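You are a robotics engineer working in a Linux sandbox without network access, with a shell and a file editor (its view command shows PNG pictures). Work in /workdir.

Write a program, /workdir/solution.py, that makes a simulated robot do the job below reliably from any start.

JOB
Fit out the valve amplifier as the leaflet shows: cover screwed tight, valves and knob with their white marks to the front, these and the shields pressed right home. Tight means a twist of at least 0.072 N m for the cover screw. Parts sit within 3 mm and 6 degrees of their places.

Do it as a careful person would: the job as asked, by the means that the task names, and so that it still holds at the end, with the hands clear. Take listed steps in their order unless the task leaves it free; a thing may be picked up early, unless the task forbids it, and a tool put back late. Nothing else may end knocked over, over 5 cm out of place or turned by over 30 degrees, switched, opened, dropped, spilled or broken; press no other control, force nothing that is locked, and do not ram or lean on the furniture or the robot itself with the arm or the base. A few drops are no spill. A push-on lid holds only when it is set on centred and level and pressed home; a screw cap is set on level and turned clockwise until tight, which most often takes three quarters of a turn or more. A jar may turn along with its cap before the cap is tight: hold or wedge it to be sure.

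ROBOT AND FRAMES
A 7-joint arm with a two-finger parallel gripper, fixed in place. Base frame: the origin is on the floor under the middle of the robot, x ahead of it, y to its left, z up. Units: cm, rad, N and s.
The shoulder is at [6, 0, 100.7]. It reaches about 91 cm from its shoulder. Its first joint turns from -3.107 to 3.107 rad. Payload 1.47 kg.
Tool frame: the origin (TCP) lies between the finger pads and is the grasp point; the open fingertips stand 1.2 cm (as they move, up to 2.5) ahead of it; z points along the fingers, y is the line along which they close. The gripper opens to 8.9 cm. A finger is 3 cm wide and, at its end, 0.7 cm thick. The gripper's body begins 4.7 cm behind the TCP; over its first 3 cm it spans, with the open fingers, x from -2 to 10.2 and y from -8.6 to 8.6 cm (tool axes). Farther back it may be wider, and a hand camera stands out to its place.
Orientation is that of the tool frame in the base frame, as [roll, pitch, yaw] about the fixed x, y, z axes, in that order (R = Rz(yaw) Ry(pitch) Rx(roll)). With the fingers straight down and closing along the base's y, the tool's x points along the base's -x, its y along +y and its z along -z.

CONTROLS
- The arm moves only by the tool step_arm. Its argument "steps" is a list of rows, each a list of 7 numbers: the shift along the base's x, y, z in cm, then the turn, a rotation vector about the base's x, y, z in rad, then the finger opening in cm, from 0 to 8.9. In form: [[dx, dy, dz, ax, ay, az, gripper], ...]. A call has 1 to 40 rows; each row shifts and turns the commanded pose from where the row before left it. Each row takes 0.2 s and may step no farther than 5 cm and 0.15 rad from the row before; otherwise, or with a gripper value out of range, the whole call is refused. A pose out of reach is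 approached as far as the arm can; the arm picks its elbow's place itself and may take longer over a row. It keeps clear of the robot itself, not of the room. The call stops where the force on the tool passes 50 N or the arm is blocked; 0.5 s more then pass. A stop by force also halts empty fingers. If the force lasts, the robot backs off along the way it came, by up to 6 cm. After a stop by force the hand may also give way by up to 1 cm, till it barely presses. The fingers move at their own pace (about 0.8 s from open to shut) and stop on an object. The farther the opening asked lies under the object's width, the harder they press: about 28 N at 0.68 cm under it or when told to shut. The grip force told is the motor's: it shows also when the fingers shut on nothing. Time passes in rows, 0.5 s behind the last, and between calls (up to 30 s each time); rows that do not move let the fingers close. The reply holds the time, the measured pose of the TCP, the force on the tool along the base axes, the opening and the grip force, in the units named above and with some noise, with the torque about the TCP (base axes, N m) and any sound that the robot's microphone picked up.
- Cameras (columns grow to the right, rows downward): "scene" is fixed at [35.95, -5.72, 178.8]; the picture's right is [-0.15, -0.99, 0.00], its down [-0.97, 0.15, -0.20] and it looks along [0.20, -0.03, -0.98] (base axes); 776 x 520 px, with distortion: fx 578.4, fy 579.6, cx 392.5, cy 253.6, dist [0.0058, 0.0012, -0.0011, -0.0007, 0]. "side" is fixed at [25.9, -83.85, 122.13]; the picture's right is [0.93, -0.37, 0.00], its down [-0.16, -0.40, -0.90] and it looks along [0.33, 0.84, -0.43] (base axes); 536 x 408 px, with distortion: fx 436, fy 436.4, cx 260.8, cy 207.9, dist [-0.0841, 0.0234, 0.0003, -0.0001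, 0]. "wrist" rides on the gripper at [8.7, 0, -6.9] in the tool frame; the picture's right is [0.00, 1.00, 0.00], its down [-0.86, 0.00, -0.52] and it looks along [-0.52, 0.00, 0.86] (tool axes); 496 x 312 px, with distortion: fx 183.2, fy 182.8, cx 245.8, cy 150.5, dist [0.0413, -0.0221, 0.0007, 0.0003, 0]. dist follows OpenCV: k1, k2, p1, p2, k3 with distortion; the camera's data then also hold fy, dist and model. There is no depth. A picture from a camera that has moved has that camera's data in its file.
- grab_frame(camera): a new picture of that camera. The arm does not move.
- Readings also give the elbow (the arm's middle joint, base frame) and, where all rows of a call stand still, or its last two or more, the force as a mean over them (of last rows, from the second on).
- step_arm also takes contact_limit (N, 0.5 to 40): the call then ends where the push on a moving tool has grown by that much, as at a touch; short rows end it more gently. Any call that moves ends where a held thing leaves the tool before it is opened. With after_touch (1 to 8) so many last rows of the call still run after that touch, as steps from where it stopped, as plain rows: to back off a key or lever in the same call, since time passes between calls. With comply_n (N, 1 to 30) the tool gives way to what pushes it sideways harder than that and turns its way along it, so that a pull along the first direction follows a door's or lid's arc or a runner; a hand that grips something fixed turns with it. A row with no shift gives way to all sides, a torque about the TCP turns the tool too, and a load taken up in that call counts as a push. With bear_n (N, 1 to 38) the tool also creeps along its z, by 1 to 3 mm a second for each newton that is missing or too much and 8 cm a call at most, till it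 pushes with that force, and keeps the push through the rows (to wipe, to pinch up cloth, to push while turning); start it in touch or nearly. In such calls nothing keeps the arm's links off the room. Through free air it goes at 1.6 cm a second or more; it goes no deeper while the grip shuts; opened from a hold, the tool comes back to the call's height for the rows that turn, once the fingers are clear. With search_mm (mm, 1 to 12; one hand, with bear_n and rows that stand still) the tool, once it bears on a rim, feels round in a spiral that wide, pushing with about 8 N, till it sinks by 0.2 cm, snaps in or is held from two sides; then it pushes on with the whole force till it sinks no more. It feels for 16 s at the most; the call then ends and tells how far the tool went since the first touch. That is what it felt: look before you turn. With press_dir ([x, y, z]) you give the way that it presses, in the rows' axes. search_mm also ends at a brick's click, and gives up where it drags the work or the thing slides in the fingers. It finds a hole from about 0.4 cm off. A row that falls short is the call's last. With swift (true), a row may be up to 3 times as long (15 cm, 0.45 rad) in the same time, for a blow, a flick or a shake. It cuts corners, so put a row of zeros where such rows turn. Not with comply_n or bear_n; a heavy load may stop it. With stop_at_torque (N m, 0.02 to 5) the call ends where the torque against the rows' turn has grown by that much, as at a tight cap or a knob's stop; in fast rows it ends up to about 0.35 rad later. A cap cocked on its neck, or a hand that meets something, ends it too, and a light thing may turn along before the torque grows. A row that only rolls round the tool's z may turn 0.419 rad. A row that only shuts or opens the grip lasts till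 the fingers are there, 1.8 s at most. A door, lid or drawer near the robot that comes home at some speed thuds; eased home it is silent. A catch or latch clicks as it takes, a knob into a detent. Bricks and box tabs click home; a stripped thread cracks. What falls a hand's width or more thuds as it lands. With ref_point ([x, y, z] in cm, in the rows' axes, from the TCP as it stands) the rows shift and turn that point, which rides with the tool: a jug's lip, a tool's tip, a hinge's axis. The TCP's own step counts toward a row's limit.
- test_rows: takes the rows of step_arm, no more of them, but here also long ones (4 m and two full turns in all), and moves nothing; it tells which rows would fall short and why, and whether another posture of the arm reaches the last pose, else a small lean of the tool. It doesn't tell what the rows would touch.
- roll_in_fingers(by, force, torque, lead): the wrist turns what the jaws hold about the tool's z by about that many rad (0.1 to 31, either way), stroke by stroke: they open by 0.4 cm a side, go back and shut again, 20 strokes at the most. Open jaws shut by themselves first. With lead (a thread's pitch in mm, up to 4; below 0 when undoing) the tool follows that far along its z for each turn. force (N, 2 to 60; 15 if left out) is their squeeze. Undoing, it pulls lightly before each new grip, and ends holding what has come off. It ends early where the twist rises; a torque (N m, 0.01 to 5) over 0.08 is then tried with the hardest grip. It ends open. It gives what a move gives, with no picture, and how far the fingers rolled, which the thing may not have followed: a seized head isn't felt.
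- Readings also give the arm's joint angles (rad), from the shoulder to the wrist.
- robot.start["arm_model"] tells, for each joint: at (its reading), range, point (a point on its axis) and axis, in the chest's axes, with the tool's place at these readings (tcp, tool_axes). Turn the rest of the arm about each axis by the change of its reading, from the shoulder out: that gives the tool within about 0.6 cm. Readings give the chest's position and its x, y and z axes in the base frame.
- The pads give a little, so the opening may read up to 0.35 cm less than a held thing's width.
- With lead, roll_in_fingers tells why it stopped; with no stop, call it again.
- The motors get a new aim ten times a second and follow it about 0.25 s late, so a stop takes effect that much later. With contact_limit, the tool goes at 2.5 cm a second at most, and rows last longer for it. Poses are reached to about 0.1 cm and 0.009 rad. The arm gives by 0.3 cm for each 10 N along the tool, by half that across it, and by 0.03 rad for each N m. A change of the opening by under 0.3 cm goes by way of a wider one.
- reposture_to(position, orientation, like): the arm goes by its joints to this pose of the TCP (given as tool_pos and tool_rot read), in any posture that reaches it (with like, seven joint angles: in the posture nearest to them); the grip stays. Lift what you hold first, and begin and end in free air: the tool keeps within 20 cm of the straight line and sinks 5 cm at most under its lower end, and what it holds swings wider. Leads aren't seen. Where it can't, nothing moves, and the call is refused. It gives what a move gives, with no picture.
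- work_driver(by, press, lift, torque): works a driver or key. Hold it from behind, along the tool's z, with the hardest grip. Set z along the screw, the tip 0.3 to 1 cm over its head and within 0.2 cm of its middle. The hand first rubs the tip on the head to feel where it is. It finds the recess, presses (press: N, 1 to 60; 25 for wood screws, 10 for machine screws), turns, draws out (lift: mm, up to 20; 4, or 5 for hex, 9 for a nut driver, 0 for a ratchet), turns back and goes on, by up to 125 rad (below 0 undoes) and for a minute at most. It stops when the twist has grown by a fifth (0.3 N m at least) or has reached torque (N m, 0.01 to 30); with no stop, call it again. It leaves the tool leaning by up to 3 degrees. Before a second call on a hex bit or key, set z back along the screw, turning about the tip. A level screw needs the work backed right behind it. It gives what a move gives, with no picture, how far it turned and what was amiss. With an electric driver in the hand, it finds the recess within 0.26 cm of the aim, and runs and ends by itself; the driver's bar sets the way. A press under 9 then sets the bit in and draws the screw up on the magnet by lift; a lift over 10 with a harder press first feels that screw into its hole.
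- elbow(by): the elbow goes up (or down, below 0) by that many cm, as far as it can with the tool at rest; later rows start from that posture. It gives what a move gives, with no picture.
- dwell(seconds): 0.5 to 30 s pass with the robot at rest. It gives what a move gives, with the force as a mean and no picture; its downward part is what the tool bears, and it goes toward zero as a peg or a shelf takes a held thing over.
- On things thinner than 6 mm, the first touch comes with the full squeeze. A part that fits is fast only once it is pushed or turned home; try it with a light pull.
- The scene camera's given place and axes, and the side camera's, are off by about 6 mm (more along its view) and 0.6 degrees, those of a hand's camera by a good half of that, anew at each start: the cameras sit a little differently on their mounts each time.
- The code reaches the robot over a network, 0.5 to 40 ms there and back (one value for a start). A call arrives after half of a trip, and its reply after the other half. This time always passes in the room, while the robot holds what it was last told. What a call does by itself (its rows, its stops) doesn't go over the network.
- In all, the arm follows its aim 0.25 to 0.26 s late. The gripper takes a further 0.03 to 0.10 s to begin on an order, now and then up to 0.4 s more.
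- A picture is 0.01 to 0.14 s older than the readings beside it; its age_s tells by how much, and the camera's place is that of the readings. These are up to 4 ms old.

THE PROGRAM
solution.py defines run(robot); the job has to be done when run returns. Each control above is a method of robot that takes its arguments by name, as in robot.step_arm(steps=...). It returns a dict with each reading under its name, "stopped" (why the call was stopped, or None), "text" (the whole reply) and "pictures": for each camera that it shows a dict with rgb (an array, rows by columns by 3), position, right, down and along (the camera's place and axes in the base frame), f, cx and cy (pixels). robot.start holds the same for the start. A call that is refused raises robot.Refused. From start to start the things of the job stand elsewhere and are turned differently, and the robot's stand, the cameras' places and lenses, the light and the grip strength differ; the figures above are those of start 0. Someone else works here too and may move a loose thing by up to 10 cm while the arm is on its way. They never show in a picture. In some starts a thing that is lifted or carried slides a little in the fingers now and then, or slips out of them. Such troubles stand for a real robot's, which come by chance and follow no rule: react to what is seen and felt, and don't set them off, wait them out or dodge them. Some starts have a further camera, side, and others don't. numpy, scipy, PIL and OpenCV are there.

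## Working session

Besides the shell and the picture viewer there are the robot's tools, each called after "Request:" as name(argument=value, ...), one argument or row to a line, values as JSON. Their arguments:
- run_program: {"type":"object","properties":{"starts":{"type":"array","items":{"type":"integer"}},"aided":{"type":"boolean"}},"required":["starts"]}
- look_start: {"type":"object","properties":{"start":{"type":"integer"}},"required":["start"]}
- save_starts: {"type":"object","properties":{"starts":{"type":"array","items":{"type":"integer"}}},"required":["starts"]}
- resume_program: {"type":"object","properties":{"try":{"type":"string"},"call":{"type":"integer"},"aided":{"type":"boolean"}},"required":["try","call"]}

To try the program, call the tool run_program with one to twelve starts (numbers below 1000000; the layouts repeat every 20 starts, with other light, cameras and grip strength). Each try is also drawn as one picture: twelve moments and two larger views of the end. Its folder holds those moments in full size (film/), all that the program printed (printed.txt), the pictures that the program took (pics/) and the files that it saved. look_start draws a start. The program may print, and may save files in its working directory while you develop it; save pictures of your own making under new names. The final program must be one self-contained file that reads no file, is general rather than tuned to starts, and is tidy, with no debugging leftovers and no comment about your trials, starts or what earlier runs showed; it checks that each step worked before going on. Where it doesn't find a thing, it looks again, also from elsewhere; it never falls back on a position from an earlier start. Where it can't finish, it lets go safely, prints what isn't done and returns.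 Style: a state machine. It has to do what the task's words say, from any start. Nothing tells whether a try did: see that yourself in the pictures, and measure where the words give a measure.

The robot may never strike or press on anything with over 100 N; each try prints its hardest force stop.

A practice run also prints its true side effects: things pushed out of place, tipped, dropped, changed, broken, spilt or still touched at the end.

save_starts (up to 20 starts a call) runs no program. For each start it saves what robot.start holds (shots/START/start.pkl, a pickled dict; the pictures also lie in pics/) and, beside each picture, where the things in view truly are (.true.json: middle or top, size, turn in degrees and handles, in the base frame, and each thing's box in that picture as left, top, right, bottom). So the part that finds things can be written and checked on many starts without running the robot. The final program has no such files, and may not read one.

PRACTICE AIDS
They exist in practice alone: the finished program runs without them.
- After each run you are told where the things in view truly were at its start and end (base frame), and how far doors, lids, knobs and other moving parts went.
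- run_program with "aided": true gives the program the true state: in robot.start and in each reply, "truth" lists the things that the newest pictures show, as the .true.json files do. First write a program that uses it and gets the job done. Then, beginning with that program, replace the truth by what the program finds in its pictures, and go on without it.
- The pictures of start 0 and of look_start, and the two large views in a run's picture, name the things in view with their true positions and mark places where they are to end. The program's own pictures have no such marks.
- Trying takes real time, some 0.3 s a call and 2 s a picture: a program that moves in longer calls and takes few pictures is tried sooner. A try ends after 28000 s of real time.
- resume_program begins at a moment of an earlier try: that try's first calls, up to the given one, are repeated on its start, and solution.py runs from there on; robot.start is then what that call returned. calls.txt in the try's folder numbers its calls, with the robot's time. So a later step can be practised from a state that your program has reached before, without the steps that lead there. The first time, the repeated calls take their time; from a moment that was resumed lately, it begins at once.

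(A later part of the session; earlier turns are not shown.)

```bash
cd /workdir; cat src/d_fit.py src/e_arm.py
```

```text
class Outline:
    """The edges of a kind that show from an eye point, as short strokes of three points in the kind's own frame."""

    def __init__(self, kind, eye):
        self.eye, self.facing, self.strokes = eye, math.atan2(eye[1], eye[0]), []
        shape = KINDS.get(kind)
        if kind in HOLES:
            self.box(*shape.half, 0.0, shape.height, 1.2)
        elif kind == 'tool':
            self.screwdriver(shape.height)
        elif kind == 'cover':
            self.box(*shape.half, 0.0, shape.height, 1.0)
            for u, side in itertools.product(SLOTS, (-0.15, 0.15)):
                self.line((u + side, -1.5, shape.height), (u + side, 1.5, shape.height), 1.5)
            for u in (-3.9, 3.9):
                self.arc(0.3, shape.height, centre=(u, 0.0))
        elif kind in VALVES:
            radius, top, cap, cap_height = VALVE_LOOKS[kind]
            self.tube(radius, PIN, top)
            self.arc(radius, top, 1.2)
            self.arc(cap, cap_height)
        elif kind == 'shield':
            self.tube(2.07, 0.0, shape.height, 1.5)
            self.arc(2.07, shape.height)
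            self.arc(0.9, shape.height)
        elif kind == 'knob':
            self.tube(shape.radius, 0.0, shape.height)
            self.arc(shape.radius, shape.height, 1.3, back=True)
        elif kind == 'screw':
            self.arc(shape.radius, shape.height - 0.15)
            self.tube(0.2, 0.8, 1.2, 0.4, foot=False)
        elif kind == 'post':
            self.arc(0.55, 0.0)
            self.arc(0.25, 0.0)
        elif kind == 'chassis':
            for name, u, v, w in LANDMARKS:
                self.strokes += [stroke + (u, v, DECK + w) for stroke in Outline(name, eye - (u, v, DECK + w)).strokes]
        else:
            self.socket(kind)

    def screwdriver(self, top):
        """The white cross on its top, the rims of its body and the body's two outer edges."""
        for turn in (rot_z(quarter * math.pi / 2) for quarter in range(4)):
            for side in (-0.12, 0.12):
                self.line(turn @ (0.18, side, top), turn @ (0.5, side, top), 0.16)
            self.line(turn @ (0.53, -0.08, top), turn @ (0.53, 0.08, top), 0.16)
            facing = self.eye @ turn[:, 0] > 2.1
            self.line(*(turn @ (2.08, end, 8.8 if facing else top - 0.3) for end in (-1.5, 1.5)), 0.5)
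            if facing != (self.eye @ turn[:, 1] > 2.1):
                self.line(turn @ (2.0, 2.0, 9.5), turn @ (2.0, 2.0, top - 1.0), 2.0)

    def socket(self, kind):
        """The pin holes of a socket, or the dots round the knob's shaft, with the white dot in front."""
        if kind == 'dial':
            dots = [(1.85, angle, 0.13) for angle in range(-120, 151, 30)] + [(1.85, 180, 0.25)]
        elif kind == 'small socket':
            dots = [(0.963, angle, 0.22) for angle in (180, 90, -90, 30, -30)] + [(2.4, 180, 0.25)]
        else:
            dots = [(0.8, 44, 0.25), (0.8, -44, 0.25), (0.826, 134, 0.25), (0.826, -134, 0.25), (2.4, 180, 0.25)]
            self.arc(1.6, 0.0)
        for distance, angle, radius in dots:
            self.arc(radius, 0.0, centre=(rot_z(math.radians(angle)) @ [distance, 0, 0])[:2])

    def add(self, points):
        self.strokes += list(points.reshape(-1, 3, 3))

    def line(self, a, b, step):
        count = 3 * max(1, round(math.dist(a, b) / step))
        self.add(np.asarray(a, float) + np.outer((np.arange(count) + 0.5) / count, np.subtract(b, a)))

    def arc(self, radius, z, span=math.pi, centre=(0.0, 0.0), back=False):
        count = 3 * max(6 if span > 3 else 4, round(2 * span * radius / 0.6))
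        angles = self.facing + math.pi * back + span * (2 * (np.arange(count) + 0.5) / count - 1)
        self.add(np.stack([centre[0] + radius * np.cos(angles), centre[1] + radius * np.sin(angles), np.full(count, z)], 1))

    def tube(self, radius, low, high, step=0.6, foot=True):
        edge = math.acos(min(radius / math.hypot(*self.eye[:2]), 1.0))
        for angle in (self.facing - edge, self.facing + edge):
            self.line(rot_z(angle) @ [radius, 0, low], rot_z(angle) @ [radius, 0, high], step)
        if foot:
            self.arc(radius, low, edge)

    def box(self, half_u, half_v, low, high, step):
        corners = np.array([(-half_u, -half_v), (half_u, -half_v), (half_u, half_v), (-half_u, half_v)])
        for a, b in zip(corners, np.roll(corners, -1, 0)):
            self.line((*a, high), (*b, high), step)
            if (self.eye[:2] - (a + b) / 2) @ unit(a + b) > 1.0:
                self.line((*a, low), (*b, low), step)


# Landmarks on the bare chassis: look, u, v, height over the deck.
LANDMARKS = (('socket', -0.2, 0.0, 0.04), ('socket', -0.4, 11.8, 0.04), ('socket', -0.4, -11.8, 0.04),
             ('small socket', -6.0, 6.8, 0.04), ('small socket', -6.0, -6.8, 0.04), ('dial', -6.6, 0.0, 0.01),
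             ('post', 6.6, 3.9, POST), ('post', 6.6, -3.9, POST))


def level_freedoms(shift, turn=0.0):
    """How far a standing thing may be from where it is expected: rows of a shift and a turn."""
    return np.array([[shift, 0, 0, 0, 0, 0], [0, shift, 0, 0, 0, 0], [0, 0, 0, 0, 0, turn]])[:3 if turn else 2]


def fit_outline(picture, kind, foot, axes, freedoms, hidden=None):
    """Move a thing within its freedoms until its edges lie on the picture's: foot, axes and a score from 0 to 1."""
    amounts, score = np.zeros(len(freedoms)), 0.0

    def placed(amount):
        twist = amount @ freedoms
        return foot + twist[:3], Rotation.from_rotvec(twist[3:]).as_matrix() @ axes

    for pixel_step in (1.2, 0.5, 0.2, 0.08):
        at, turned = placed(amounts)
        own = np.array(Outline(kind, (picture.place - at) @ turned).strokes)
        clear = picture.shows(at + own @ turned.T).all(1)
        if hidden is not None:
            clear &= ~hidden(at + own[:, 1] @ turned.T)
        if clear.sum() < max(6, 0.3 * len(own)):
            return foot, axes, 0.0
        own = own[clear]
        pixels = picture.project(at + own @ turned.T)
        along = unit(pixels[:, 2] - pixels[:, 0])
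        moves = np.array([picture.project(a + own @ t.T) - pixels for a, t in map(placed, amounts + 0.1 * np.eye(len(amounts)))]) * 10
        steps = pixel_step / np.maximum(np.abs(moves).max((1, 2, 3)), 1.0)
        counts = np.minimum(np.ceil(1 / steps), 14) if pixel_step > 1 else np.full(len(steps), 3)
        steps = 1 / counts if pixel_step > 1 else steps
        grid = np.array(list(itertools.product(*(np.arange(-n, n + 1) * step for n, step in zip(counts, steps)))))
        trials = (pixels + np.tensordot(grid, moves, 1)).reshape(len(grid), -1, 2).astype(np.float32)
        slope_x, slope_y = (cv2.remap(image, trials, None, cv2.INTER_LINEAR).reshape(len(grid), -1, 3, 3).mean(2)
                            for image in picture.slopes)
        contrast = np.linalg.norm(slope_x * along[:, 1:] - slope_y * along[:, :1], axis=2)
        scores = (contrast / (contrast + 0.05)).mean(1)
        best = np.argmax(scores - 0.02 * ((amounts + grid) ** 2).sum(1))
        amounts, score = amounts + grid[best], float(scores[best])
    return *placed(amounts), score


def fit_thing(picture, thing, shift, turn=0.0, hidden=None):
    """A standing thing as the picture has it."""
    foot, axes, score = fit_outline(picture, thing.kind, thing.foot, rot_z(thing.yaw), level_freedoms(shift, turn), hidden)
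    return replace(thing, foot=foot, yaw=math.atan2(axes[1, 0], axes[0, 0]), score=score)


def find_mark(picture, kind, foot, axes):
    """Direction of the white mark in the part's own frame, and how clearly it stands out."""
    step = math.radians(1.5)
    eye = (picture.place - foot) @ axes
    angles = math.atan2(eye[1], eye[0]) + np.arange(-120, 120) * step
    if kind == 'knob':
        rings, width, span = [(r, KINDS[kind].height) for r in np.linspace(0.65, 1.2, 6)], 16, 120
    else:
        rings, width, span = [(VALVE_LOOKS[kind][0] + 0.16, z) for z in np.linspace(PIN + 0.45, PIN + 2.0, 8)], 10, 36
    own = np.array([np.stack([r * np.cos(angles), r * np.sin(angles), np.full(len(angles), z)], 1) for r, z in rings])
    points = foot + own @ axes.T
    blue = cv2.GaussianBlur(np.log(picture.rgb[..., 2].astype(np.float32) + 12.0), (0, 0), 0.5)
    rows = picture.sample(blue, points)
    flanks = np.roll(rows, width, 1), np.roll(rows, -width, 1)
    ridge = np.median(np.where(picture.shows(points), rows - np.maximum(*flanks), 0.0), axis=0)
    ridge[np.abs(np.arange(-120, 120)) > span] = 0.0
    best = int(np.argmax(ridge))
    around = np.arange(best - width, best + width + 1)
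    profile = rows.mean(0).take(around, mode='wrap')
    profile -= np.linspace(profile[0], profile[-1], len(profile))
    weights = np.maximum(profile - 0.4 * profile.max(), 0) + 1e-9
    return wrap(angles[0] + step * (weights @ around) / weights.sum()), float(ridge[best])


def find_line(picture, foot, axes, reach):
    """The white line on a knob, near the knob's own x: its direction, the knob's foot as it tells, and the match."""
    step, margin = 0.02, round(reach / 0.02)
    along, across = np.meshgrid(np.arange(-10 - margin, 59 + margin) * step, np.arange(-22 - margin, 23 + margin) * step)
    bar = ((along > 0.25) & (np.abs(across) < 0.13)).astype(np.float32)
    template = cv2.GaussianBlur(bar, (0, 0), 0.07 / step)[margin:-margin, margin:-margin]
    own, grey = np.stack([along, across, np.full(bar.shape, KINDS['knob'].height)], -1), picture.rgb.astype(np.float32).mean(2)
    matches = []
    for angle in np.radians(np.arange(-20, 20.1, 0.5)):
        turned = axes @ rot_z(angle)
        scores = cv2.matchTemplate(picture.sample(grey, foot + own @ turned.T), template, cv2.TM_CCOEFF_NORMED)
        _, score, _, at = cv2.minMaxLoc(scores)
        matches.append((angle, foot + turned[:, :2] @ (np.array(at) - margin) * step, score))
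    return max(matches, key=lambda found: found[2])


def calibrate(pictures, chassis, mount):
    """Correct the hand camera's mount and the chassis' pose together, from the landmarks in several views."""
    own = np.array([(u, v, DECK + w) for _, u, v, w in LANDMARKS])
    nominal = chassis.foot[2]

    def landmarks(x):
        return x[6:9] + own @ rot_z(x[9]).T

    def misses(x):
        for picture in pictures:
            picture.remount(x[:6])
        predicted = [picture.project(landmarks(x), float) for picture in pictures]
        return np.r_[np.ravel([predicted[view][index] - pixel for view, index, pixel in seen]),
                     0.3 * x[:3], 15.0 * x[3:6], 1.0 * (x[8] - nominal)]

    x = np.r_[mount, chassis.foot, chassis.yaw]
    for shift in (0.3, 0.15):
        seen = []
        for view, picture in enumerate(pictures):
            picture.remount(x[:6])
            whole = fit_thing(picture, Thing('chassis', x[6:9], x[9]), 3 * shift, 0.1 * shift)
            for index, (name, *_) in enumerate(LANDMARKS):
                found = fit_thing(picture, Thing(name, whole.point(*own[index]), whole.yaw), shift)
                if found.score > 0.45:
                    seen.append((view, index, picture.project(found.foot, float)))
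        if len(seen) < 4 * len(pictures):
            raise Trouble('too few landmarks of the chassis are in view')
        result = least_squares(misses, x, loss='soft_l1', f_scale=0.3)
        x = result.x
    return x[:6], Thing('chassis', x[6:9], wrap(x[9]), 1.0), float(np.median(np.abs(result.fun)))


def find_chassis(picture, centre, half):
    """The match whose sockets and posts fit best, or None."""
    fits = [fit_thing(picture, guess, 0.8, 0.07) for guess in search(picture, 'chassis', centre, half, 5)]
    best = max(fits, key=lambda thing: thing.score, default=None)
    return best if best is not None and best.score > 0.48 else None


def distinct(things):
    """The best-scoring things, less those that overlap a better one."""
    kept = []
    for thing in sorted(things, key=lambda t: -t.score):
        if all(math.dist(thing.foot, other.foot) > 0.8 * KINDS[thing.kind].width for other in kept):
            kept.append(thing)
    return kept


# ------------------------------------------------------------------------------------------------ arm and eyes

class Arm:
    """The robot's controls in terms of hand poses."""

    def __init__(self, robot):
        self.robot, self.opening = robot, min(robot.start['finger_gap'], 8.9)
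        self.snapped = False        # whether the part in work has been heard to snap home
        self.note(robot.start)

    def note(self, reply):
        self.reply, self.gap, self.joints = reply, reply['finger_gap'], np.array(reply['joint angles'])
        self.position = np.array(reply['tool_pos'], float)
        self.axes = Rotation.from_euler('xyz', reply['tool_rot']).as_matrix()
        heard = reply.get('text', '').partition('heard')[2].partition('\n')[0]
        if 'snap' in heard or 'pop' in heard:
            self.snapped = heard.rfind('snap') > heard.rfind('pop')

    @property
    def pose(self):
        return np.r_[self.position, math.atan2(self.axes[0, 1], -self.axes[1, 1]), math.atan2(self.axes[2, 0], -self.axes[2, 2])]

    @property
    def load(self):
        """The force that pushes the hand up."""
        return self.reply.get('mean force', self.reply['force'])[2]

    def at(self, point):
        """Where a point of the tool frame is."""
        return self.position + self.axes @ point

    def step(self, rows, **options):
        """Run rows of shifts and turns; tells whether they all ran."""
        for first in range(0, len(rows), 40):
            steps = [[*map(float, row), float(self.opening)] for row in rows[first:first + 40]]
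            self.note(self.robot.step_arm(steps=steps, **options))
            if self.reply['stopped'] or 'out of reach' in self.reply['text']:
                return False
        return True

    def nudge(self, shift):
        """Shift the hand a little, and rest while the force is read."""
        self.step([np.r_[shift, 0.0, 0.0, 0.0], np.zeros(6), np.zeros(6)])

    def rows_through(self, poses):
        turns = Rotation.from_matrix([self.axes, *tool_axes(poses[:, 3], poses[:, 4])])
        return np.c_[np.diff(np.vstack([self.position, poses[:, :3]]), axis=0), (turns[1:] * turns[:-1].inv()).as_rotvec()]

    def follow(self, poses):
        """Go through the poses of a planned path and come to rest."""
        if not self.step(np.r_[self.rows_through(poses), np.zeros((1, 6))]):
            raise Trouble(f"the arm was stopped on its way: {self.reply['stopped'] or 'out of reach'}")

    def line(self, pose, pace=0.5, touch=None):
        """Go straight to a pose, by pace for each row; tells whether it got there without a touch."""
        whole = self.rows_through(pose[None])[0]
        count = math.ceil(max(np.linalg.norm(whole[:3]) / pace, np.linalg.norm(whole[3:]) / 0.06, 1))
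        return self.step([whole / count] * count, **({'contact_limit': touch} if touch else {}))

    def align(self, pose, point, tolerance=0.05):
        """Nudge the hand until a point of the tool frame lies where it would at this pose.

        The joints move in small jumps, so the tolerance is eased from try to try."""
        axes = tool_axes(*pose[3:])
        for attempt in range(12):
            miss = pose[:3] + axes @ point - self.at(point)
            turn = Rotation.from_matrix(axes @ self.axes.T).as_rotvec()
            turn *= np.linalg.norm(turn) > 0.007 + 0.001 * attempt
            if np.linalg.norm(miss * [1, 1, 0.4]) < tolerance + 0.004 * attempt and not turn.any():
                return
            row = (0.6 if attempt else 0.9) * np.r_[miss - np.cross(turn, self.axes @ point), turn]
            self.step([row / max(np.linalg.norm(row[:3]), np.linalg.norm(row[3:]) / 0.06, 1.0)])

    def fingers(self, opening):
        self.opening = float(np.clip(opening, 0.0, 8.9))
        self.step(np.zeros((1, 6)))

    def bear(self, force, rows=8, slide=(0.0, 0.0)):
        """Press straight down with a force, sliding sideways at first."""
        steps = np.zeros((rows, 6))
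        steps[:3, :2] = np.divide(slide, 3)
        self.step(steps, bear_n=force, press_dir=DOWN.tolist())

    def run_screwdriver(self):
        """Press on the screwdriver, which then runs, for some seconds; tells whether the twist has reached its mark.

        The hand creeps round with the bit, as the stop by torque needs a turn to measure against."""
        self.step([[0, 0, 0, 0, 0, -0.004]] * 40, bear_n=8.0, press_dir=DOWN.tolist(), stop_at_torque=SCREW_TWIST)
        return 'torque grew' in (self.reply['stopped'] or '') or abs(self.reply['moment'][2]) > 1.5 * SCREW_TWIST

    def reposture(self, joints):
        """Take the posture nearest to these joint angles, with the tool where it is."""
        self.note(self.robot.reposture_to(position=self.position.tolist(), like=joints.tolist(),
                                          orientation=Rotation.from_matrix(self.axes).as_euler('xyz').tolist()))


class Eyes:
    """Takes pictures and finds the things of the job in them."""

    def __init__(self, robot, arm, world):
        self.robot, self.arm, self.world = robot, arm, world
        self.mount = np.zeros(6)
        self.corrections = {}       # for each fixed camera, its true place and axes

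    def hand(self):
        spheres = hand_spheres(self.arm.gap)
        picture = Picture(self.robot.grab_frame(camera='wrist')['pictures']['wrist'], self.arm.at(CAMERA_IN_TOOL), self.mount)
        self.mask(picture, spheres[spheres[:, 2] > -6.0])
        return picture

    def mask(self, picture, spheres):
        """Leave out of a picture what these spheres of the tool frame hide."""
        picture.mask_out(self.arm.position + spheres[:, :3] @ self.arm.axes.T, spheres[:, 3] + 0.25)

    def fixed(self, camera):
        links = [np.array(self.arm.reply['elbow']), self.arm.at([0.0, 0.0, -30.0]), self.arm.position]
        centres = np.concatenate([np.linspace(a, b, 10) for a, b in zip(links, links[1:])])
        data = self.robot.grab_frame(camera=camera)['pictures'][camera]
        picture = Picture(data, data['position'])
        picture.mask_out(centres, np.full(len(centres), 6.0))
        if camera in self.corrections:
            picture.place, picture.axes = self.corrections[camera]
        return picture

    def correct(self, camera, picture):
        """Shift a fixed camera so that it shows the chassis where the hand's camera has measured it."""
        true = self.world.chassis
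        seen = find_chassis(picture, true.foot, 5.0)
        if seen is not None:
            freedoms = np.r_[level_freedoms(0.3, 0.02), [np.r_[3.0 * unit(true.foot - picture.place), 0, 0, 0]]]
            foot, axes, _ = fit_outline(picture, 'chassis', seen.foot, rot_z(seen.yaw), freedoms)
            turn = rot_z(true.yaw) @ axes.T
            self.corrections[camera] = picture.place, picture.axes = true.foot + turn @ (picture.place - foot), turn @ picture.axes

    def fit_chassis(self, picture, guess):
        """The chassis by those of its landmarks that its parts do not hide."""
        prisms = np.array([thing.prism() for thing in [guess, *(self.world.at_home(place, guess) for place in self.world.fitted)]])

        def hidden(points):
            sight = picture.place - points
            rays = points[:, None] + np.arange(0.2, 13.0, 0.8)[:, None] * (sight / sight[:, 2:])[:, None]
            return ((prism_gaps(rays, prisms) < 0) & (rays[..., 2, None] < prisms[:, 6])).any((1, 2))
        return fit_thing(picture, guess, 0.8, 0.07, hidden)

    def refind_chassis(self, picture):
        """The chassis near where it was, or None."""
        former = self.world.chassis
        guesses = [former] + [guess for guess in search(picture, 'chassis', former.foot, 14.0, 4)
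                              if abs(wrap(guess.yaw - former.yaw)) < 1.0]
        best = max((self.fit_chassis(picture, guess) for guess in guesses), key=lambda thing: thing.score)
        return best if best.score > 0.45 else None

    def take_stock(self, picture, centre, half, kinds=('stand', 'other stand', 'rack', 'cover', 'shield', 'block', 'knob')):
        """Find the loose things round centre and bring the world up to date; returns what was found.

        A thing that is not where one was known must show better than one that is."""
        world, centre, fresh = self.world, np.r_[centre[:2], self.world.bench], []
        for kind in filter(world.wanted, kinds):
            found, known = [], world.of_kind(kind)
            upright = kind in TOOL_COLOURS and (kind, 0) not in world.emptied
            for guess in search_stand(picture, kind, centre, half) if upright else search(picture, kind, centre, half, 5):
                if guess.score > 0.25 and world.is_free(guess, fresh):
                    former = min(known, key=lambda other: math.dist(other.foot, guess.foot), default=None)
                    moved = math.inf if former is None else math.dist(former.foot, guess.foot)
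                    thing = self.verify(picture, guess, former)
                    if thing.score > (0.5 if moved < 3.0 else 0.56 if world.lacks(kind) else 0.62 if moved < 13.0 else 1.0):
                        found.append(thing)
            found = distinct(found)[:world.wanted(kind)]
            world.merge(kind, found, picture)
            fresh += found
        return fresh

    def verify(self, picture, guess, former):
        """Fit a match by its edges, and check it by what only the real thing has."""
        thing = fit_thing(picture, guess, 0.8, 0.1 * (KINDS[guess.kind].half[0] > 0))
        if thing.kind == 'rack':
            valves = [fit_thing(picture, valve, 0.3).score for valve in self.world.contents(thing)]
            thing.score = 0.5 * thing.score + 0.5 * np.mean([score for score in valves if score] or [thing.score])
        elif thing.kind == 'knob':
            mark, clarity = find_mark(picture, 'knob', thing.foot, np.eye(3))
            thing.yaw, thing.score = mark, thing.score * (clarity > 0.25)
        elif thing.kind in HOLES and former is not None and abs(wrap(thing.yaw - former.yaw)) > math.pi / 2:
            thing.yaw = wrap(thing.yaw + math.pi)
        return thing

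    def part(self, picture, thing, shift):
        """Measure a part where it stands, and tell whether its mark shows; None if it is not there."""
        found = fit_thing(picture, thing, shift, 0.1 * (KINDS[thing.kind].half[0] > 0))
        if found.score < 0.5:
            return None, False
        mark = self.mark(picture, thing.kind, found.foot, np.eye(3))
        if mark is not None:
            found.yaw = mark
        return found, mark is not None or thing.kind not in MARKED

    @staticmethod
    def mark(picture, kind, foot, axes):
        """Direction of a part's white mark in these axes; None if it has none or it does not show."""
        if kind not in MARKED:
            return None
        mark, clarity = find_mark(picture, kind, foot, axes)
        if clarity < (0.085 if kind == 'driver' else 0.3):
            return None
        return mark + (find_line(picture, foot, axes @ rot_z(mark), 0.3)[0] if kind == 'knob' else 0.0)

    def held(self, picture, hold):
        """How the part sits in the fingers as the picture has it; None if it does not show."""
        arm = self.arm
        foot, axes, across = arm.at(hold.foot), arm.axes @ hold.axes(), arm.axes[:, 1]
        along = np.cross(across, axes[:, 2])
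        if hold.kind == 'knob':
            # Only its line shows against the dark fingers; a shift of that is taken as a slide along the knob's axis.
            turn, apparent, score = find_line(picture, foot, axes, 0.9)
            sight = foot + axes[:, 2] * KINDS['knob'].height - picture.place
            foot = foot - axes[:, 2] * ((apparent - foot) @ along) * (sight @ axes[:, 2]) / (sight @ along)
            score -= 0.4
        else:
            freedoms = [np.r_[0.6 * along, 0, 0, 0]]
            if hold.kind != 'screw':
                freedoms += [np.r_[0.8 * axes[:, 2], 0, 0, 0], 0.1 * np.r_[np.cross(across, foot - arm.position), across]]
            foot, axes, score = fit_outline(picture, hold.kind, foot, axes, np.array(freedoms))
            turn = self.mark(picture, hold.kind, foot, axes) or 0.0
        upright = arm.axes.T @ axes[:, 2]
        seen = Hold(hold.kind, arm.axes.T @ (foot - arm.position), math.atan2(upright[0], -upright[2]), hold.spin + turn)
        return seen if score > 0.4 else None
```

```bash
cd /workdir; cat src/f_job.py; cat dev/tail.py; cat dev/mk.sh
```

```text
# ---------------------------------------------------------------------------------------------------- the job

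class State(Enum):
    SURVEY = auto()
    CALIBRATE = auto()
    NEXT = auto()
    LOCATE = auto()
    APPROACH = auto()
    GRASP = auto()
    CARRY = auto()
    SET_DOWN = auto()
    FEEL_IN = auto()
    PRESS_HOME = auto()
    RELEASE = auto()
    CHECK = auto()
    TIGHTEN = auto()
    RECOVER = auto()
    FINISH = auto()
    DONE = auto()


class Job:
    """The state machine. Each state is a method that does its step, checks it and names the next state."""
    TRIES = 6

    def __init__(self, robot):
        self.robot, self.world, self.arm = robot, World(), Arm(robot)
        self.kin = Kinematics(robot.start)
        self.planner, self.eyes = Planner(self.kin, self.world), Eyes(robot, self.arm, self.world)
        screws = [place for place in PLACES if place.kind == 'screw']
        self.steps = [('fit', place) for place in PLACES]
        after = PLACES.index(screws[-1]) + 1
        self.steps[after:after] = [('tighten', place) for place in screws]
        self.surveys, self.troubles, self.calibrated = 0, 0, False
        self.scene = None       # the newest picture of the fixed camera
        self.picture = None     # the newest picture of the part over its place
        self.part = None        # the part in work, as it last stood
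        self.hold = None        # how it is to sit, or sits, in the fingers
        self.holding = False
        self.yaw = 0.0          # its yaw at its place

    @property
    def place(self):
        return self.steps[0][1]

    def run(self, state=State.SURVEY):
        while state is not State.DONE:
            try:
                state = getattr(self, state.name.lower())()
            except (Trouble, self.robot.Refused) as trouble:
                print(f'{state.name.lower()}: {trouble}')
                self.troubles += 1
                state = State.DONE if state is State.FINISH else State.RECOVER if self.troubles < self.TRIES else State.FINISH
        if self.steps:
            print('Not done: ' + ', '.join(f'{action} the {place.name}' for action, place in self.steps))
        else:
            print('The amplifier is fitted out.')

    # ------------------------------------------------------------------------------------------------ moves

    def go(self, pose):
        """Go to a pose by a path that keeps clear."""
        spheres = hand_spheres(max(self.arm.gap, self.arm.opening))
        if self.holding:
            spheres = np.r_[spheres, self.hold.spheres()]
        path = self.planner.route(self.arm.pose, self.arm.joints[6], pose, spheres)
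        if path is None:
            raise Trouble('there is no clear way')
        self.arm.follow(path)
        if self.holding:
            self.check_grip()

    def rise(self, height):
        """Go straight up by that much."""
        self.arm.line(shifted(self.arm.pose, UP * height), pace=1.5)

    def park(self, camera):
        """Draw the arm back to where it hides least of the work from a fixed camera."""
        data, here = self.robot.start['pictures'][camera], self.kin.polar(self.arm.pose, self.arm.joints[6])
        eye, along = np.array(data['position']), np.array(data['along'])
        middle = eye + along * (BENCH_Z - eye[2]) / along[2] if self.world.chassis is None else self.world.chassis.foot
        azimuth = self.kin.polar(np.r_[middle, 0.0, 0.0])[0]
        sights = unit(middle + np.outer(np.arange(-40, 41, 10), rot_z(azimuth)[:, 1]) - eye)

        def in_the_way(polar):
            wrist = self.kin.from_polar(polar)[:3] + UP * 25.0
            return np.maximum(16.0 - np.linalg.norm(np.cross(wrist - eye, sights), axis=1), 0).sum() + abs(polar[0] - here[0])

        parks = sorted((np.array([azimuth + side, 30.0, BENCH_Z + 31.0, np.clip(here[3], -1.7, 1.7), 0.0])
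                        for side in (-0.9, 0.0, 0.9)), key=in_the_way)
        park = parks[self.surveys % len(parks)]
        if self.calibrated:
            self.go(self.kin.from_polar(park))
        else:
            self.arm.follow(self.planner.between([here, park]))
        self.raise_elbow()

    def raise_elbow(self):
        """In free air, bring an elbow that has drifted aside back to where the planner takes it to be."""
        joints = self.kin.solve(self.arm.pose[None])[0][0]
        if 0.15 < np.abs(joints - self.arm.joints)[3:].max() < 1.5 and abs(joints[6]) < MAX_ROLL + 0.2:
            self.arm.reposture(joints)

    def check_grip(self):
        if abs(self.arm.gap - KINDS[self.hold.kind].width + 0.1) > 0.35:
            self.holding = False
            raise Trouble(f'the {self.hold.kind} is not in the fingers')

    def foot_height(self):
        """Height of the held part's foot over the deck."""
        return self.arm.at(self.hold.foot)[2] - self.world.site(self.place)[2]

    def foot_offset(self):
        """How far the held part's foot is off its place, along x and y."""
        return (self.arm.at(self.hold.foot) - self.world.site(self.place))[:2]

    def over(self, height, offset=(0.0, 0.0)):
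        """The hand pose that has the held part's foot that high over its place."""
        return self.hold.pose(self.world.site(self.place) + np.r_[offset, height], self.yaw)

    def lower(self):
        """Lower the held part along its place's axis until it touches."""
        arm, place = self.arm, self.place
        if arm.line(self.over(place.clear + 0.6), touch=3.0):
            arm.align(self.over(place.clear + 0.6), self.hold.foot, 0.08)
            if place.clear > place.meet and arm.line(self.over(place.meet + 0.5), pace=0.35, touch=3.0):
                arm.align(self.over(place.meet + 0.4), self.hold.foot, 0.08)
        arm.line(self.over(place.home - 0.6), pace=0.12, touch=3.0)

    def cover_offset(self, picture, place):
        """How far the cover's hole is off the post at a screw's place; None if the cover does not show."""
        cover = fit_thing(picture, self.world.at_home(PLACES[0]), 0.6, 0.1)
        return (cover.point(place.v, 0.0) - self.world.site(place))[:2] if cover.score > 0.5 else None

    # ----------------------------------------------------------------------------------------------- states

    def survey(self):
        """Find the chassis and the loose things with the fixed camera."""
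        self.park('scene')
        self.surveys += 1
        self.scene = self.eyes.fixed('scene')
        chassis = find_chassis(self.scene, self.scene.on_level(self.scene.centre, self.world.bench), 55.0)
        if self.calibrated:
            if chassis is not None and math.dist(chassis.foot, self.world.chassis.foot) > 1.0:
                self.world.chassis = chassis
        elif chassis is None:
            raise Trouble('the chassis is not in sight')
        else:
            self.world.chassis = chassis
        self.eyes.take_stock(self.scene, self.world.chassis.foot, 55.0, close=False)
        return State.NEXT if self.calibrated else State.CALIBRATE

    def calibrate(self):
        """Measure the chassis and the hand camera's mount from three views, then correct the fixed camera."""
        sign, pictures = math.copysign(1.0, -self.arm.joints[6]), []
        for yaw, tilt in ((1.7 * sign, -0.1), (0.0, 0.35), (-1.7 * sign, 0.2)):
            target = self.world.chassis.point(-1.5, 0.0, DECK)
            self.go(self.planner.view(target, self.arm.pose, 21.0, yaws=[yaw], tilts=[tilt]))
            pictures.append(self.eyes.hand())
        chassis = find_chassis(pictures[1], self.world.chassis.foot, 14.0)
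        if chassis is None:
            raise Trouble('the chassis is not where it was seen')
        self.eyes.mount, self.world.chassis, miss = calibrate(pictures, chassis, self.eyes.mount)
        if miss > 0.4:
            raise Trouble('the views of the chassis do not agree')
        self.calibrated = True
        self.eyes.correct('scene', self.scene)
        self.eyes.take_stock(self.scene, self.world.chassis.foot, 55.0, close=False)
        return State.NEXT

    def next(self):
        if not self.steps:
            return State.FINISH
        return State.TIGHTEN if self.steps[0][0] == 'tighten' else State.LOCATE

    def step_done(self):
        self.steps.pop(0)
        self.troubles = 0
        return State.NEXT

    def locate(self):
        """Look at where a part of the kind should stand, from several sides if need be, and choose the part and its hold."""
        kind = self.place.kind
        self.arm.opening = 8.9
        self.raise_elbow()
        for aim in sorted(self.world.of_kind(kind), key=lambda thing: math.dist(thing.foot, self.arm.position)):
            front = aim.yaw if kind in VALVES else self.kin.polar(np.r_[aim.foot, 0.0, 0.0])[0] + math.pi
            for side in (front if kind in VALVES else None, front + 0.8, front - 0.8, front + 1.7, front - 1.7):
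                self.go(self.planner.view(aim.foot, self.arm.pose, 27.0, side))
                picture = self.eyes.hand()
                fresh = self.eyes.take_stock(picture, aim.foot, 17.0, close=True)
                offers = [thing for holder in fresh for thing in [holder, *self.world.contents(holder)] if thing.kind == kind]
                parts = [part for part, whole in (self.eyes.part(picture, offer, 0.35) for offer in offers) if whole]
                options = [(*self.planner.choose_hold(part, self.place), part) for part in parts]
                if options:
                    _, self.hold, self.yaw, self.part = min(options, key=lambda option: option[0])
                    if self.hold is None:
                        raise Trouble(f'the hand has no room at the {kind}')
                    return State.APPROACH
        raise Trouble(f'no {kind} is found')

    def approach(self):
        """Hover at the part and measure it from close by."""
        self.arm.opening = self.planner.opening_for(self.part.kind)
        self.go(self.planner.hover(self.hold.pose(self.part.foot, self.part.yaw), self.part))
        seen, _ = self.eyes.part(self.eyes.hand(), self.part, 0.6)
        if seen is None or math.dist(seen.foot, self.part.foot) > 0.5 or abs(wrap(seen.yaw - self.part.yaw)) > 0.3:
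            raise Trouble(f'the {self.part.kind} no longer stands as it did')
        self.part = seen
        return State.GRASP

    def grasp(self):
        """Go in, shut the fingers and draw the part out."""
        arm, part = self.arm, self.part
        grasp = self.hold.pose(part.foot, part.yaw)
        arm.line(self.planner.hover(grasp, part))
        if not arm.line(grasp, touch=4.0):
            raise Trouble(f'the hand touched something on its way to the {part.kind}')
        arm.align(grasp, np.array([0.0, 0.0, 1.5]), 0.08)
        arm.fingers(KINDS[part.kind].width - 1.0)
        self.check_grip()
        self.holding = True
        self.hold = replace(self.hold, foot=arm.axes.T @ (part.foot - arm.position) * [1, 0, 1])
        self.world.take(part)
        self.picture = self.eyes.hand()
        arm.line(shifted(grasp, UP * self.world.pull_out(part)), pace=0.6)
        self.check_grip()
        return State.CARRY

    def carry(self):
        """Bring the part over its place, and look at how it sits in the fingers and where the chassis is."""
        self.go(self.over(self.place.clear + 2.0))
        picture = self.eyes.hand()
        seen, score = self.eyes.held(picture, self.hold)
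        if score > 0.4:
            self.hold = seen
        chassis = fit_thing(picture, self.world.chassis, 0.6, 0.04, self.eyes.hidden(picture, self.hold))
        if chassis.score > 0.45 and math.dist(chassis.point(self.place.u, self.place.v, DECK), self.world.site(self.place)) > 0.45:
            self.world.chassis = chassis
        self.picture = picture
        return {'cover': State.SET_DOWN, 'screw': State.FEEL_IN}.get(self.place.kind, State.PRESS_HOME)

    def set_down(self):
        """Lower the cover to the deck, and centre it on its posts from just above."""
        self.lower()
        rest = self.foot_height()
        if abs(rest) > 0.4:
            raise Trouble('the cover does not come down on the deck')
        self.arm.align(self.over(rest + 0.1), self.hold.foot, 0.025)
        self.check_grip()
        return State.RELEASE

    def feel_in(self):
        """Peck with the screw until it is in the cover's hole, then slide it over the post until it drops in."""
        arm, place = self.arm, self.place
        hole = self.cover_offset(self.picture, place)
        if hole is None:
            raise Trouble('the cover does not show')
        spots = np.array(list(itertools.product(np.arange(-0.8, 0.81, 0.02), repeat=2)))
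        first = hole * max(1 - 0.06 / max(np.linalg.norm(hole), 1e-6), 0)
        spread = rot_z(arm.pose[3])[:2, :2] / (0.16, 0.11)      # the screw leans most easily along the pads
        doubts = [(((spots - middle) @ spread) ** 2).sum(1) for middle in (first, np.zeros(2))]
        arm.line(self.over(place.clear + 0.5, first), touch=3.0)
        for _ in range(20):
            if self.foot_height() > POST + 0.1:
                aim = spots[np.argmin(doubts[0])]
                arm.align(self.over(place.meet + 0.25, aim), self.hold.foot, 0.05)
                arm.line(self.over(place.home - 0.2, aim), pace=0.1, touch=2.5)
            else:
                arm.bear(2.5, rows=7, slide=spots[np.argmin(doubts[1])] - self.foot_offset())
            height, offset = self.foot_height(), self.foot_offset()
            if height < POST - 0.15:
                break
            in_cover = int(height < POST + 0.1)
            doubts[in_cover] += 2.0 * (np.linalg.norm(spots - offset, axis=1) < (0.15, 0.1)[in_cover])
        if self.foot_height() > place.home + 0.15:
            arm.bear(3.0, rows=10)
        self.check_grip()
        if not -0.25 < self.foot_height() - place.home < 0.4 or np.linalg.norm(self.foot_offset()) > 0.4:
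            raise Trouble(f'the {place.name} does not drop into its post')
        return State.RELEASE

    def press_home(self):
        """Press the part on until it snaps home."""
        self.lower()
        home = any(self.arm.bear(force, search_mm=3) for force in (20.0, 24.0, 28.0))
        self.arm.bear(1.0, rows=6)
        self.check_grip()
        if not home:
            raise Trouble(f'the {self.place.name} does not go home')
        return State.RELEASE

    def release(self):
        self.arm.fingers(self.planner.opening_for(self.place.kind))
        self.holding = False
        self.world.fitted.append(self.place)
        part = self.world.at_home(self.place)
        self.rise(part.foot[2] + KINDS[part.kind].height + 5.0 - self.arm.position[2])
        return State.CHECK

    def check(self):
        """Look at the fitted part."""
        picture = self.eyes.hand()
        return self.step_done()

    def tighten(self):
        """Twirl a screw down between the fingertips until it is tight."""
        arm, cover_top = self.arm, self.world.site(self.place) + UP * KINDS['cover'].height
        tip = np.array([0.0, 0.0, 2.5])

        def tips_at(height, yaw):
            return np.r_[cover_top + UP * (height + tip[2]), yaw, 0.0]

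        yaw = self.kin.polar(np.r_[cover_top, 0.0, 0.0])[0]
        arm.opening = 1.8
        self.go(tips_at(3.0, yaw))
        if not arm.line(tips_at(0.45, yaw), pace=0.35, touch=3.0):
            raise Trouble(f'the fingers do not get round the {self.place.name}')
        arm.align(tips_at(0.45, yaw), tip)
        arm.roll(28.0, SCREW_TWIST, SCREW_PITCH_MM)
        for _ in range(3):
            yaw = arm.pose[3]
            arm.align(tips_at(0.15, yaw), tip)
            arm.bear(1.5, rows=10)
            level = arm.at(tip)[2] - cover_top[2]
            arm.align(tips_at(level + 0.05, yaw), tip, 0.04)
            if arm.roll(16.0, SCREW_TWIST, 0.02):
                self.rise(4.0)
                return self.step_done()
        raise Trouble(f'the {self.place.name} does not get tight')

    def recover(self):
        """Get clear, and take up the step again."""
        if self.holding:
            self.rise(max(self.place.clear + 2.0 - self.foot_height(), 0.5))
            return State.CARRY
        self.arm.fingers(max(self.arm.opening, self.arm.gap + 1.4) if self.arm.gap < 7.4 else 8.9)
        self.rise(max(self.world.bench + 20.0 - self.arm.position[2], 0.5))
        return State.NEXT if self.calibrated and self.troubles % 2 else State.SURVEY

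    def finish(self):
        """Leave the hand open and clear of the work."""
        self.rise(max(self.world.bench + 26.0 - self.arm.position[2], 0.5))
        self.surveys = 0
        self.park('scene')
        return State.DONE


def run(robot):
    Job(robot).run()


# ---- development wrapper
import pickle, time, traceback
np.set_printoptions(precision=2, suppress=True, linewidth=220)
NAMES = {'amplifier chassis': 'chassis', 'transformer cover': 'cover', 'cover screw': 'screw', 'volume knob': 'knob', 'rectifier valve': 'rectifier', 'driver valve': 'driver', 'power valve': 'power', 'valve shield': 'shield', 'valve rack': 'rack', 'cover screw block': 'block', 'blue screwdriver block': 'tool stand', 'electric cross screwdriver': 'electric'}
class Spy:
    def __init__(s, robot):
        s.r, s.start, s.Refused, s.log, s.job, s.state, s.truth, s.n = robot, robot.start, robot.Refused, [], None, '', [], 0
    def __getattr__(s, name):
        def call(**kw):
            d = getattr(s.r, name)(**kw); s.n += 1; j = s.job
            if name == 'grab_frame':
                s.truth = d.get('truth', [])
                s.log.append(dict(n=s.n, state=s.state, step=(j.steps[0][0], j.place.name) if j.steps else None, cam=kw['camera'], pic=d['pictures'][kw['camera']], truth=s.truth,
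                                  reply={k: v for k, v in j.arm.reply.items() if k not in ('pictures', 'truth', 'arm_model')}, mount=j.eyes.mount.copy(), holding=j.holding, yaw=j.yaw,
                                  hold=j.hold and vars(j.hold).copy(), part=j.part and vars(j.part).copy(), chassis=j.world.chassis and vars(j.world.chassis).copy(),
                                  loose=[vars(t).copy() for t in j.world.loose], emptied=set(j.world.emptied), fitted=[p.name for p in j.world.fitted], corr=dict(j.eyes.corrections)))
            else:
                extra = [l for l in d['text'].split('\n') if l.split(':')[0] not in ('t', 'tool_pos', 'tool_rot', 'force', 'mean force', 'moment', 'finger_gap', 'gripper_force', 'joint angles', 'elbow', 'chest position', 'chest axes', "joints allow a turn about the tool's z of")]
                if s.state == 'feel_in' and ('contact_limit' in kw or 'bear_n' in kw):
                    print('      foot', np.array(d['tool_pos']) + Rotation.from_euler('xyz', d['tool_rot']).apply(j.hold.foot) - j.world.site(j.place), 'bear' if 'bear_n' in kw else 'peck', d.get('mean force', d['force']))
                elif extra or VERBOSE:
                    print(f"      #{s.n} {name} { {k: v for k, v in kw.items() if k not in ('steps', 'press_dir', 'like', 'position', 'orientation')} } t={d['t']} p={d['tool_pos']} F={d.get('mean force', d['force'])} gap={d['finger_gap']} gf={d['gripper_force']} J3={d['joint angles'][2]}", [e[:75] for e in extra])
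            return d
        return call
    def true(s, kind, near):
        best = None
        for x in s.truth:
            if NAMES.get(x['name']) == kind:
                h = KINDS[kind].height if kind != 'chassis' else 11.0
                t = Thing(kind, np.array([*x['centre'][:2], x['centre'][2] - h / 2]), wrap(math.radians(x['yaw'] + {'chassis': 90, 'knob': -90}.get(kind, 0))), x['tilt'])
                if best is None or math.dist(t.foot, near) < math.dist(best.foot, near): best = t
        return best
    def cmp(s, tag, t):
        g = s.true(t.kind, t.foot)
        e = wrap(t.yaw - g.yaw) if g else 0
        if t.kind in ('cover', 'block', 'tool stand'): e = wrap(2 * e) / 2
        print(f'   {tag} {t.kind} {t.foot} s={t.score:.2f}', f'err {t.foot - g.foot} yaw {math.degrees(e):.1f} tilt {g.score}' if g else 'no truth')
class DevJob(Job):
    pass
def traced(name):
    def state(self):
        spy = self.robot; spy.state = name; t0 = time.process_time()
        print(f"#{spy.n} t={self.arm.reply['t']} {name} {self.place.name if self.steps else ''}")
        if name == 'tighten' and not TIGHTEN: return self.step_done()
        place = self.place if self.steps else None
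        out = getattr(Job, name)(self)
        if name == 'calibrate': print('   mount', np.round(self.eyes.mount, 3).tolist()); spy.cmp('', self.world.chassis)
        if name in ('survey', 'calibrate'): print('   ', [(t.kind, np.round(t.foot[:2], 1).tolist(), round(t.score, 2)) for t in self.world.loose])
        if name in ('locate', 'approach'): spy.cmp('', self.part)
        if name == 'locate' : print(f'   hold {self.hold.foot} lean {math.degrees(self.hold.lean):.0f} spin {math.degrees(self.hold.spin):.0f}')
        if name in ('grasp', 'carry'): print(f'   hold {self.hold.foot} lean {math.degrees(self.hold.lean):.1f} spin {math.degrees(self.hold.spin):.1f}')
        if name == 'carry':
            A = self.arm.axes @ self.hold.axes(); h = KINDS[self.hold.kind].height / 2
            spy.cmp('in hand', Thing(self.hold.kind, self.arm.at(self.hold.foot) + h * (A[:, 2] - UP), math.atan2(A[1, 0], A[0, 0])))
        if name in ('set_down', 'feel_in', 'press_home'): print(f'   foot {self.arm.at(self.hold.foot) - self.world.at_home(place).foot}')
        if name == 'check': spy.cmp('RESULT', self.world.at_home(place))
        if name == 'check' and place.kind == 'screw': spy.cmp('RESULT', self.world.at_home(PLACES[0]))
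        if name == 'tighten': self.eyes.hand(); spy.cmp('RESULT', self.world.at_home(place)); spy.cmp('RESULT', self.world.at_home(PLACES[0]))
        return out
    return state
for _s in State:
    if _s is not State.DONE: setattr(DevJob, _s.name.lower(), traced(_s.name.lower()))
TIGHTEN = True; VERBOSE = False; ONLY = None; RESUME = None; FIRST = 'NEXT'; experiment = None
def make_job(robot):
    spy = Spy(robot)
    if not RESUME:
        spy.job = job = DevJob(spy); return spy, job
    import base64, zlib
    st, e = pickle.loads(zlib.decompress(base64.b64decode(RESUME)))
    spy.start = st; spy.job = job = DevJob(spy); spy.n = e['n']
    job.arm.note(robot.start if 'tool_pos' in robot.start else robot.dwell(seconds=0.5)); job.arm.opening = 0.0 if e['holding'] else min(job.arm.gap, 8.9)
    w = job.world; w.chassis = Thing(**e['chassis']); w.loose = [Thing(**t) for t in e['loose']]; w.emptied = e['emptied']
    w.fitted = [p for p in PLACES if p.name in e['fitted']]; job.eyes.mount = e['mount']; job.eyes.corrections = e['corr']; job.calibrated = True
    job.holding = e['holding']; job.hold = e['hold'] and Hold(**e['hold']); job.part = e['part'] and Thing(**e['part']); job.yaw = e.get('yaw', 0.0)
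    job.steps = [s for s in job.steps if s[1] not in w.fitted or (s[0] == 'tighten' and not any(p.kind == 'knob' for p in w.fitted) and e['step'][1] != 'knob')]
    return spy, job
def run(robot):
    import sys
    out = sys.stdout; sys.stdout = open('trace.txt', 'w')
    spy, job = make_job(robot)
    job.steps = [s for s in job.steps if ONLY is None or s[1].kind in ONLY]
    try:
        if experiment: experiment(spy, job)
        else: job.run(State[FIRST]) if RESUME else job.run()
    except Exception: traceback.print_exc(file=sys.stdout)
    sys.stdout.close(); sys.stdout = out
    lines = open('trace.txt').read().splitlines()
    for l in [l for l in lines if l and l[0] not in ' #'][-(40 if experiment else 6):]: print(l[:200 if experiment else 120])
    pickle.dump(dict(log=spy.log, start={k: v for k, v in spy.start.items()}), open('log.pkl', 'wb'))
#!/bin/bash
# mk.sh final | mk.sh "TIGHTEN=False; ..."
cd /workdir
if [ "$1" = final ]; then cat src/[a-z]_*.py > solution.py
else (cat src/[a-z]_*.py dev/tail.py; echo "$1") > solution.py; fi
python3 -m py_compile solution.py && wc -l solution.py
```

```bash
cd /workdir; ls dev runs | head -100; ls start0/pics; cat dev/off.py; cat dev/rs.py; cat dev/tw.py
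```

```text
dev:
ba.py
ba2.py
base.py
cam.py
e1.py
e10.py
e11.py
e12.py
e13.py
e14.py
e15.py
e2.py
e3.py
e4.py
e5.py
e6.py
e7.py
e8.py
e9.py
k0.py
m0.pkl
mk.sh
mont.py
off.py
rs.py
t_coarse.py
t_dist.py
t_drift.py
t_drv.py
t_fit.py
t_hand.py
t_hand2.py
t_knob.py
t_line.py
t_plan.py
t_shape.py
t_shape2.py
t_stripe.py
t_tall.py
t_top.py
t_yaws.py
tail.py
tw.py
v_knob.py
v_knob2.py
v_pics.py
v_rect.py
v_rect2.py
v_tool.py
x1.py
x2.py
x3.py
x4.py
x5.py
x6.py
x7.py
x8.py
xk.sh
xlib.py
y1.py

runs:
002_start0
003_start0
004_start0
005_start0
006_start0
007_start0
008_start0
009_start19
010_start19
011_start0
012_start0
013_start0
014_start0
015_start0
016_start0
017_start0
020_start7
021_start1
022_start1
023_start1
024_start1
024_start2
024_start5
024_start6
025_start0
025_start1
025_start2
025_start3
025_start4
025_start5
025_start6
025_start7
026_start3
027_start3
028_start3
029_start3
030_start3
000_scene.json
000_scene.png
000_side.json
000_side.png
000_wrist.json
000_wrist.png
# offline helpers: all sources in this namespace, logs as pictures
import pickle, sys, glob, os
os.environ['OMP_NUM_THREADS']='1'
_src=''.join(open(p).read() for p in sorted(glob.glob('/workdir/src/[a-z]_*.py'))); open('/tmp/sol_cat.py','w').write(_src)
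exec(compile(_src,'/tmp/sol_cat.py','exec'))
np.set_printoptions(precision=2, suppress=True, linewidth=200)
NAMES = {'amplifier chassis': 'chassis', 'transformer cover': 'cover', 'cover screw': 'screw', 'volume knob': 'knob', 'rectifier valve': 'rectifier', 'driver valve': 'driver', 'power valve': 'power', 'valve shield': 'shield', 'valve rack': 'rack', 'cover screw block': 'block', 'blue screwdriver block': 'tool stand', 'electric cross screwdriver': 'electric'}
def log(run): return pickle.load(open(f'/workdir/runs/{run}/log.pkl','rb'))
class FakeArm(Arm):
    def __init__(s,e): s.note(e['reply']); s.opening=s.gap
class FakeRobot:
    def __init__(s,e): s.e=e
    def grab_frame(s,camera): return {'pictures':{camera:s.e['pic']}}
def restore(e):
    w=World(); w.chassis=e['chassis'] and Thing(**e['chassis']); w.loose=[Thing(**t) for t in e['loose']]; w.emptied=set(e['emptied']); w.fitted=[p for p in PLACES if p.name in e['fitted']]
    arm=FakeArm(e); eyes=Eyes(FakeRobot(e),arm,w); eyes.mount=e['mount']; eyes.corrections=e['corr']
    return w,arm,eyes,(eyes.hand() if e['cam']=='wrist' else eyes.fixed(e['cam']))
def trues(e,kind):
    out=[]
    for x in e['truth']:
        if NAMES.get(x['name'])==kind:
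            h=KINDS[kind].height if kind!='chassis' else 11.0
            out.append(Thing(kind,np.array([*x['centre'][:2],x['centre'][2]-h/2]),wrap(math.radians(x['yaw']+{'chassis':90,'knob':-90}.get(kind,0))),x['tilt']))
    return out
def true_near(e,kind,at): return min(trues(e,kind),key=lambda t:math.dist(t.foot,at),default=None)
def crop(P,point,h,size=240,img=None):
    im=cv2.getRectSubPix(P.rgb if img is None else img,(2*h,2*h),tuple(map(float,P.project(point))))
    return cv2.resize(im,(size,size),interpolation=cv2.INTER_CUBIC)
def save(name,img): cv2.imwrite(f'/workdir/v/{name}.png',np.ascontiguousarray(img[...,::-1]))
# rs.py RUN CALL "opts" [experiment.py] : dev build that resumes with the job's state as it was at that picture
import sys, pickle, base64, glob, zlib
run, call, opts = sys.argv[1], int(sys.argv[2]), sys.argv[3]
D = pickle.load(open(f'/workdir/runs/{run}/log.pkl', 'rb'))
e = max((e for e in D['log'] if e['n'] <= call), key=lambda e: e['n'])
e = {k: v for k, v in e.items() if k not in ('pic', 'truth', 'reply')}
st = dict(D['start']); st.pop('truth', None); st['pictures'] = {c: {k: v for k, v in p.items() if k != 'rgb'} for c, p in st['pictures'].items()}
print(e['n'], e['state'], e['step'])
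src = ''.join(open(p).read() for p in sorted(glob.glob('/workdir/src/[a-z]_*.py'))) + open('/workdir/dev/tail.py').read()
src += f"RESUME = {base64.b64encode(zlib.compress(pickle.dumps((st, e))))!r}\n{opts}\n"
if len(sys.argv) > 4: src += open('/workdir/dev/xlib.py').read() + open(sys.argv[4]).read()
compile(src, 'solution.py', 'exec'); open('/workdir/solution.py', 'w').write(src)
# true world of a saved start, for offline tests
import pickle, sys
sys.path.insert(0,'/workdir')
from truth import things
NAMES={'amplifier chassis':'chassis','transformer cover':'cover','cover screw':'screw','volume knob':'knob','rectifier valve':'rectifier','driver valve':'driver','power valve':'power','valve shield':'shield','valve rack':'rack','cover screw block':'block'}
def to_thing(S,x):
    k=NAMES.get(x['name'])
    if k is None: return None
    yaw=S['math'].radians(x['yaw']+{'chassis':90,'knob':-90}.get(k,0))
    return S['Thing'](k,S['np'].array([*x['centre'][:2],x['centre'][2]-x['size'][2]/2]),S['wrap'](yaw))
def load(*parts):
    S={'__name__':'sol'}; import types; m=types.ModuleType('sol'); sys.modules['sol']=m; S=m.__dict__
    src=''.join(open(f'/workdir/src/{p}.py').read() for p in parts); open('/tmp/sol_cat.py','w').write(src); exec(compile(src,'/tmp/sol_cat.py','exec'),S); return S
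def start(i): return pickle.load(open(f'/workdir/shots/{i}/start.pkl','rb'))
def true_world(S,i):
    np,math=S['np'],S['math']
    X=[]
    for j in (i,i%20,i%20+20,i%20+40):
        if j>=60: continue
        for x in things(j):
            if 'centre' in x and not any(o['name']==x['name'] and math.dist(o['centre'],x['centre'])<2 for o in X): X.append(x)
    T=[t for t in (to_thing(S,x) for x in X) if t and t.kind not in ('rack','block')]
    W=S['World'](); W.chassis=[t for t in T if t.kind=='chassis'][0]
    W.loose=[t for t in T if t.kind!='chassis']
    P=sorted(W.of_kind('power'),key=lambda t:math.dist(t.foot,W.of_kind('rectifier')[0].foot)); 
    re=W.of_kind('rectifier')[0]
    best=None
    for a,b in (P,P[::-1]):
        yaw=math.atan2(*(b.foot-a.foot)[1::-1]); r=S['Thing']('rack',np.r_[(a.foot-S['rot_z'](yaw)@[0,3.6,0])[:2],73],yaw)
        e=math.dist(r.point(4,-3.6)[:2],re.foot[:2])
        if best is None or e<best[0]: best=(e,r)
    W.loose.append(best[1])
    sc=W.of_kind('screw')
    if len(sc)==2: W.loose.append(S['Thing']('block',np.r_[(sc[0].foot+sc[1].foot)[:2]/2,73],math.atan2(*(sc[0].foot-sc[1].foot)[1::-1])))
    for x in X:
        if x['name']=='electric cross screwdriver':
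            W.loose+=[S['Thing'](k,np.r_[x['centre'][:2],73],math.radians(x['yaw'])) for k in ('tall tool','tool stand')]
    return W
```

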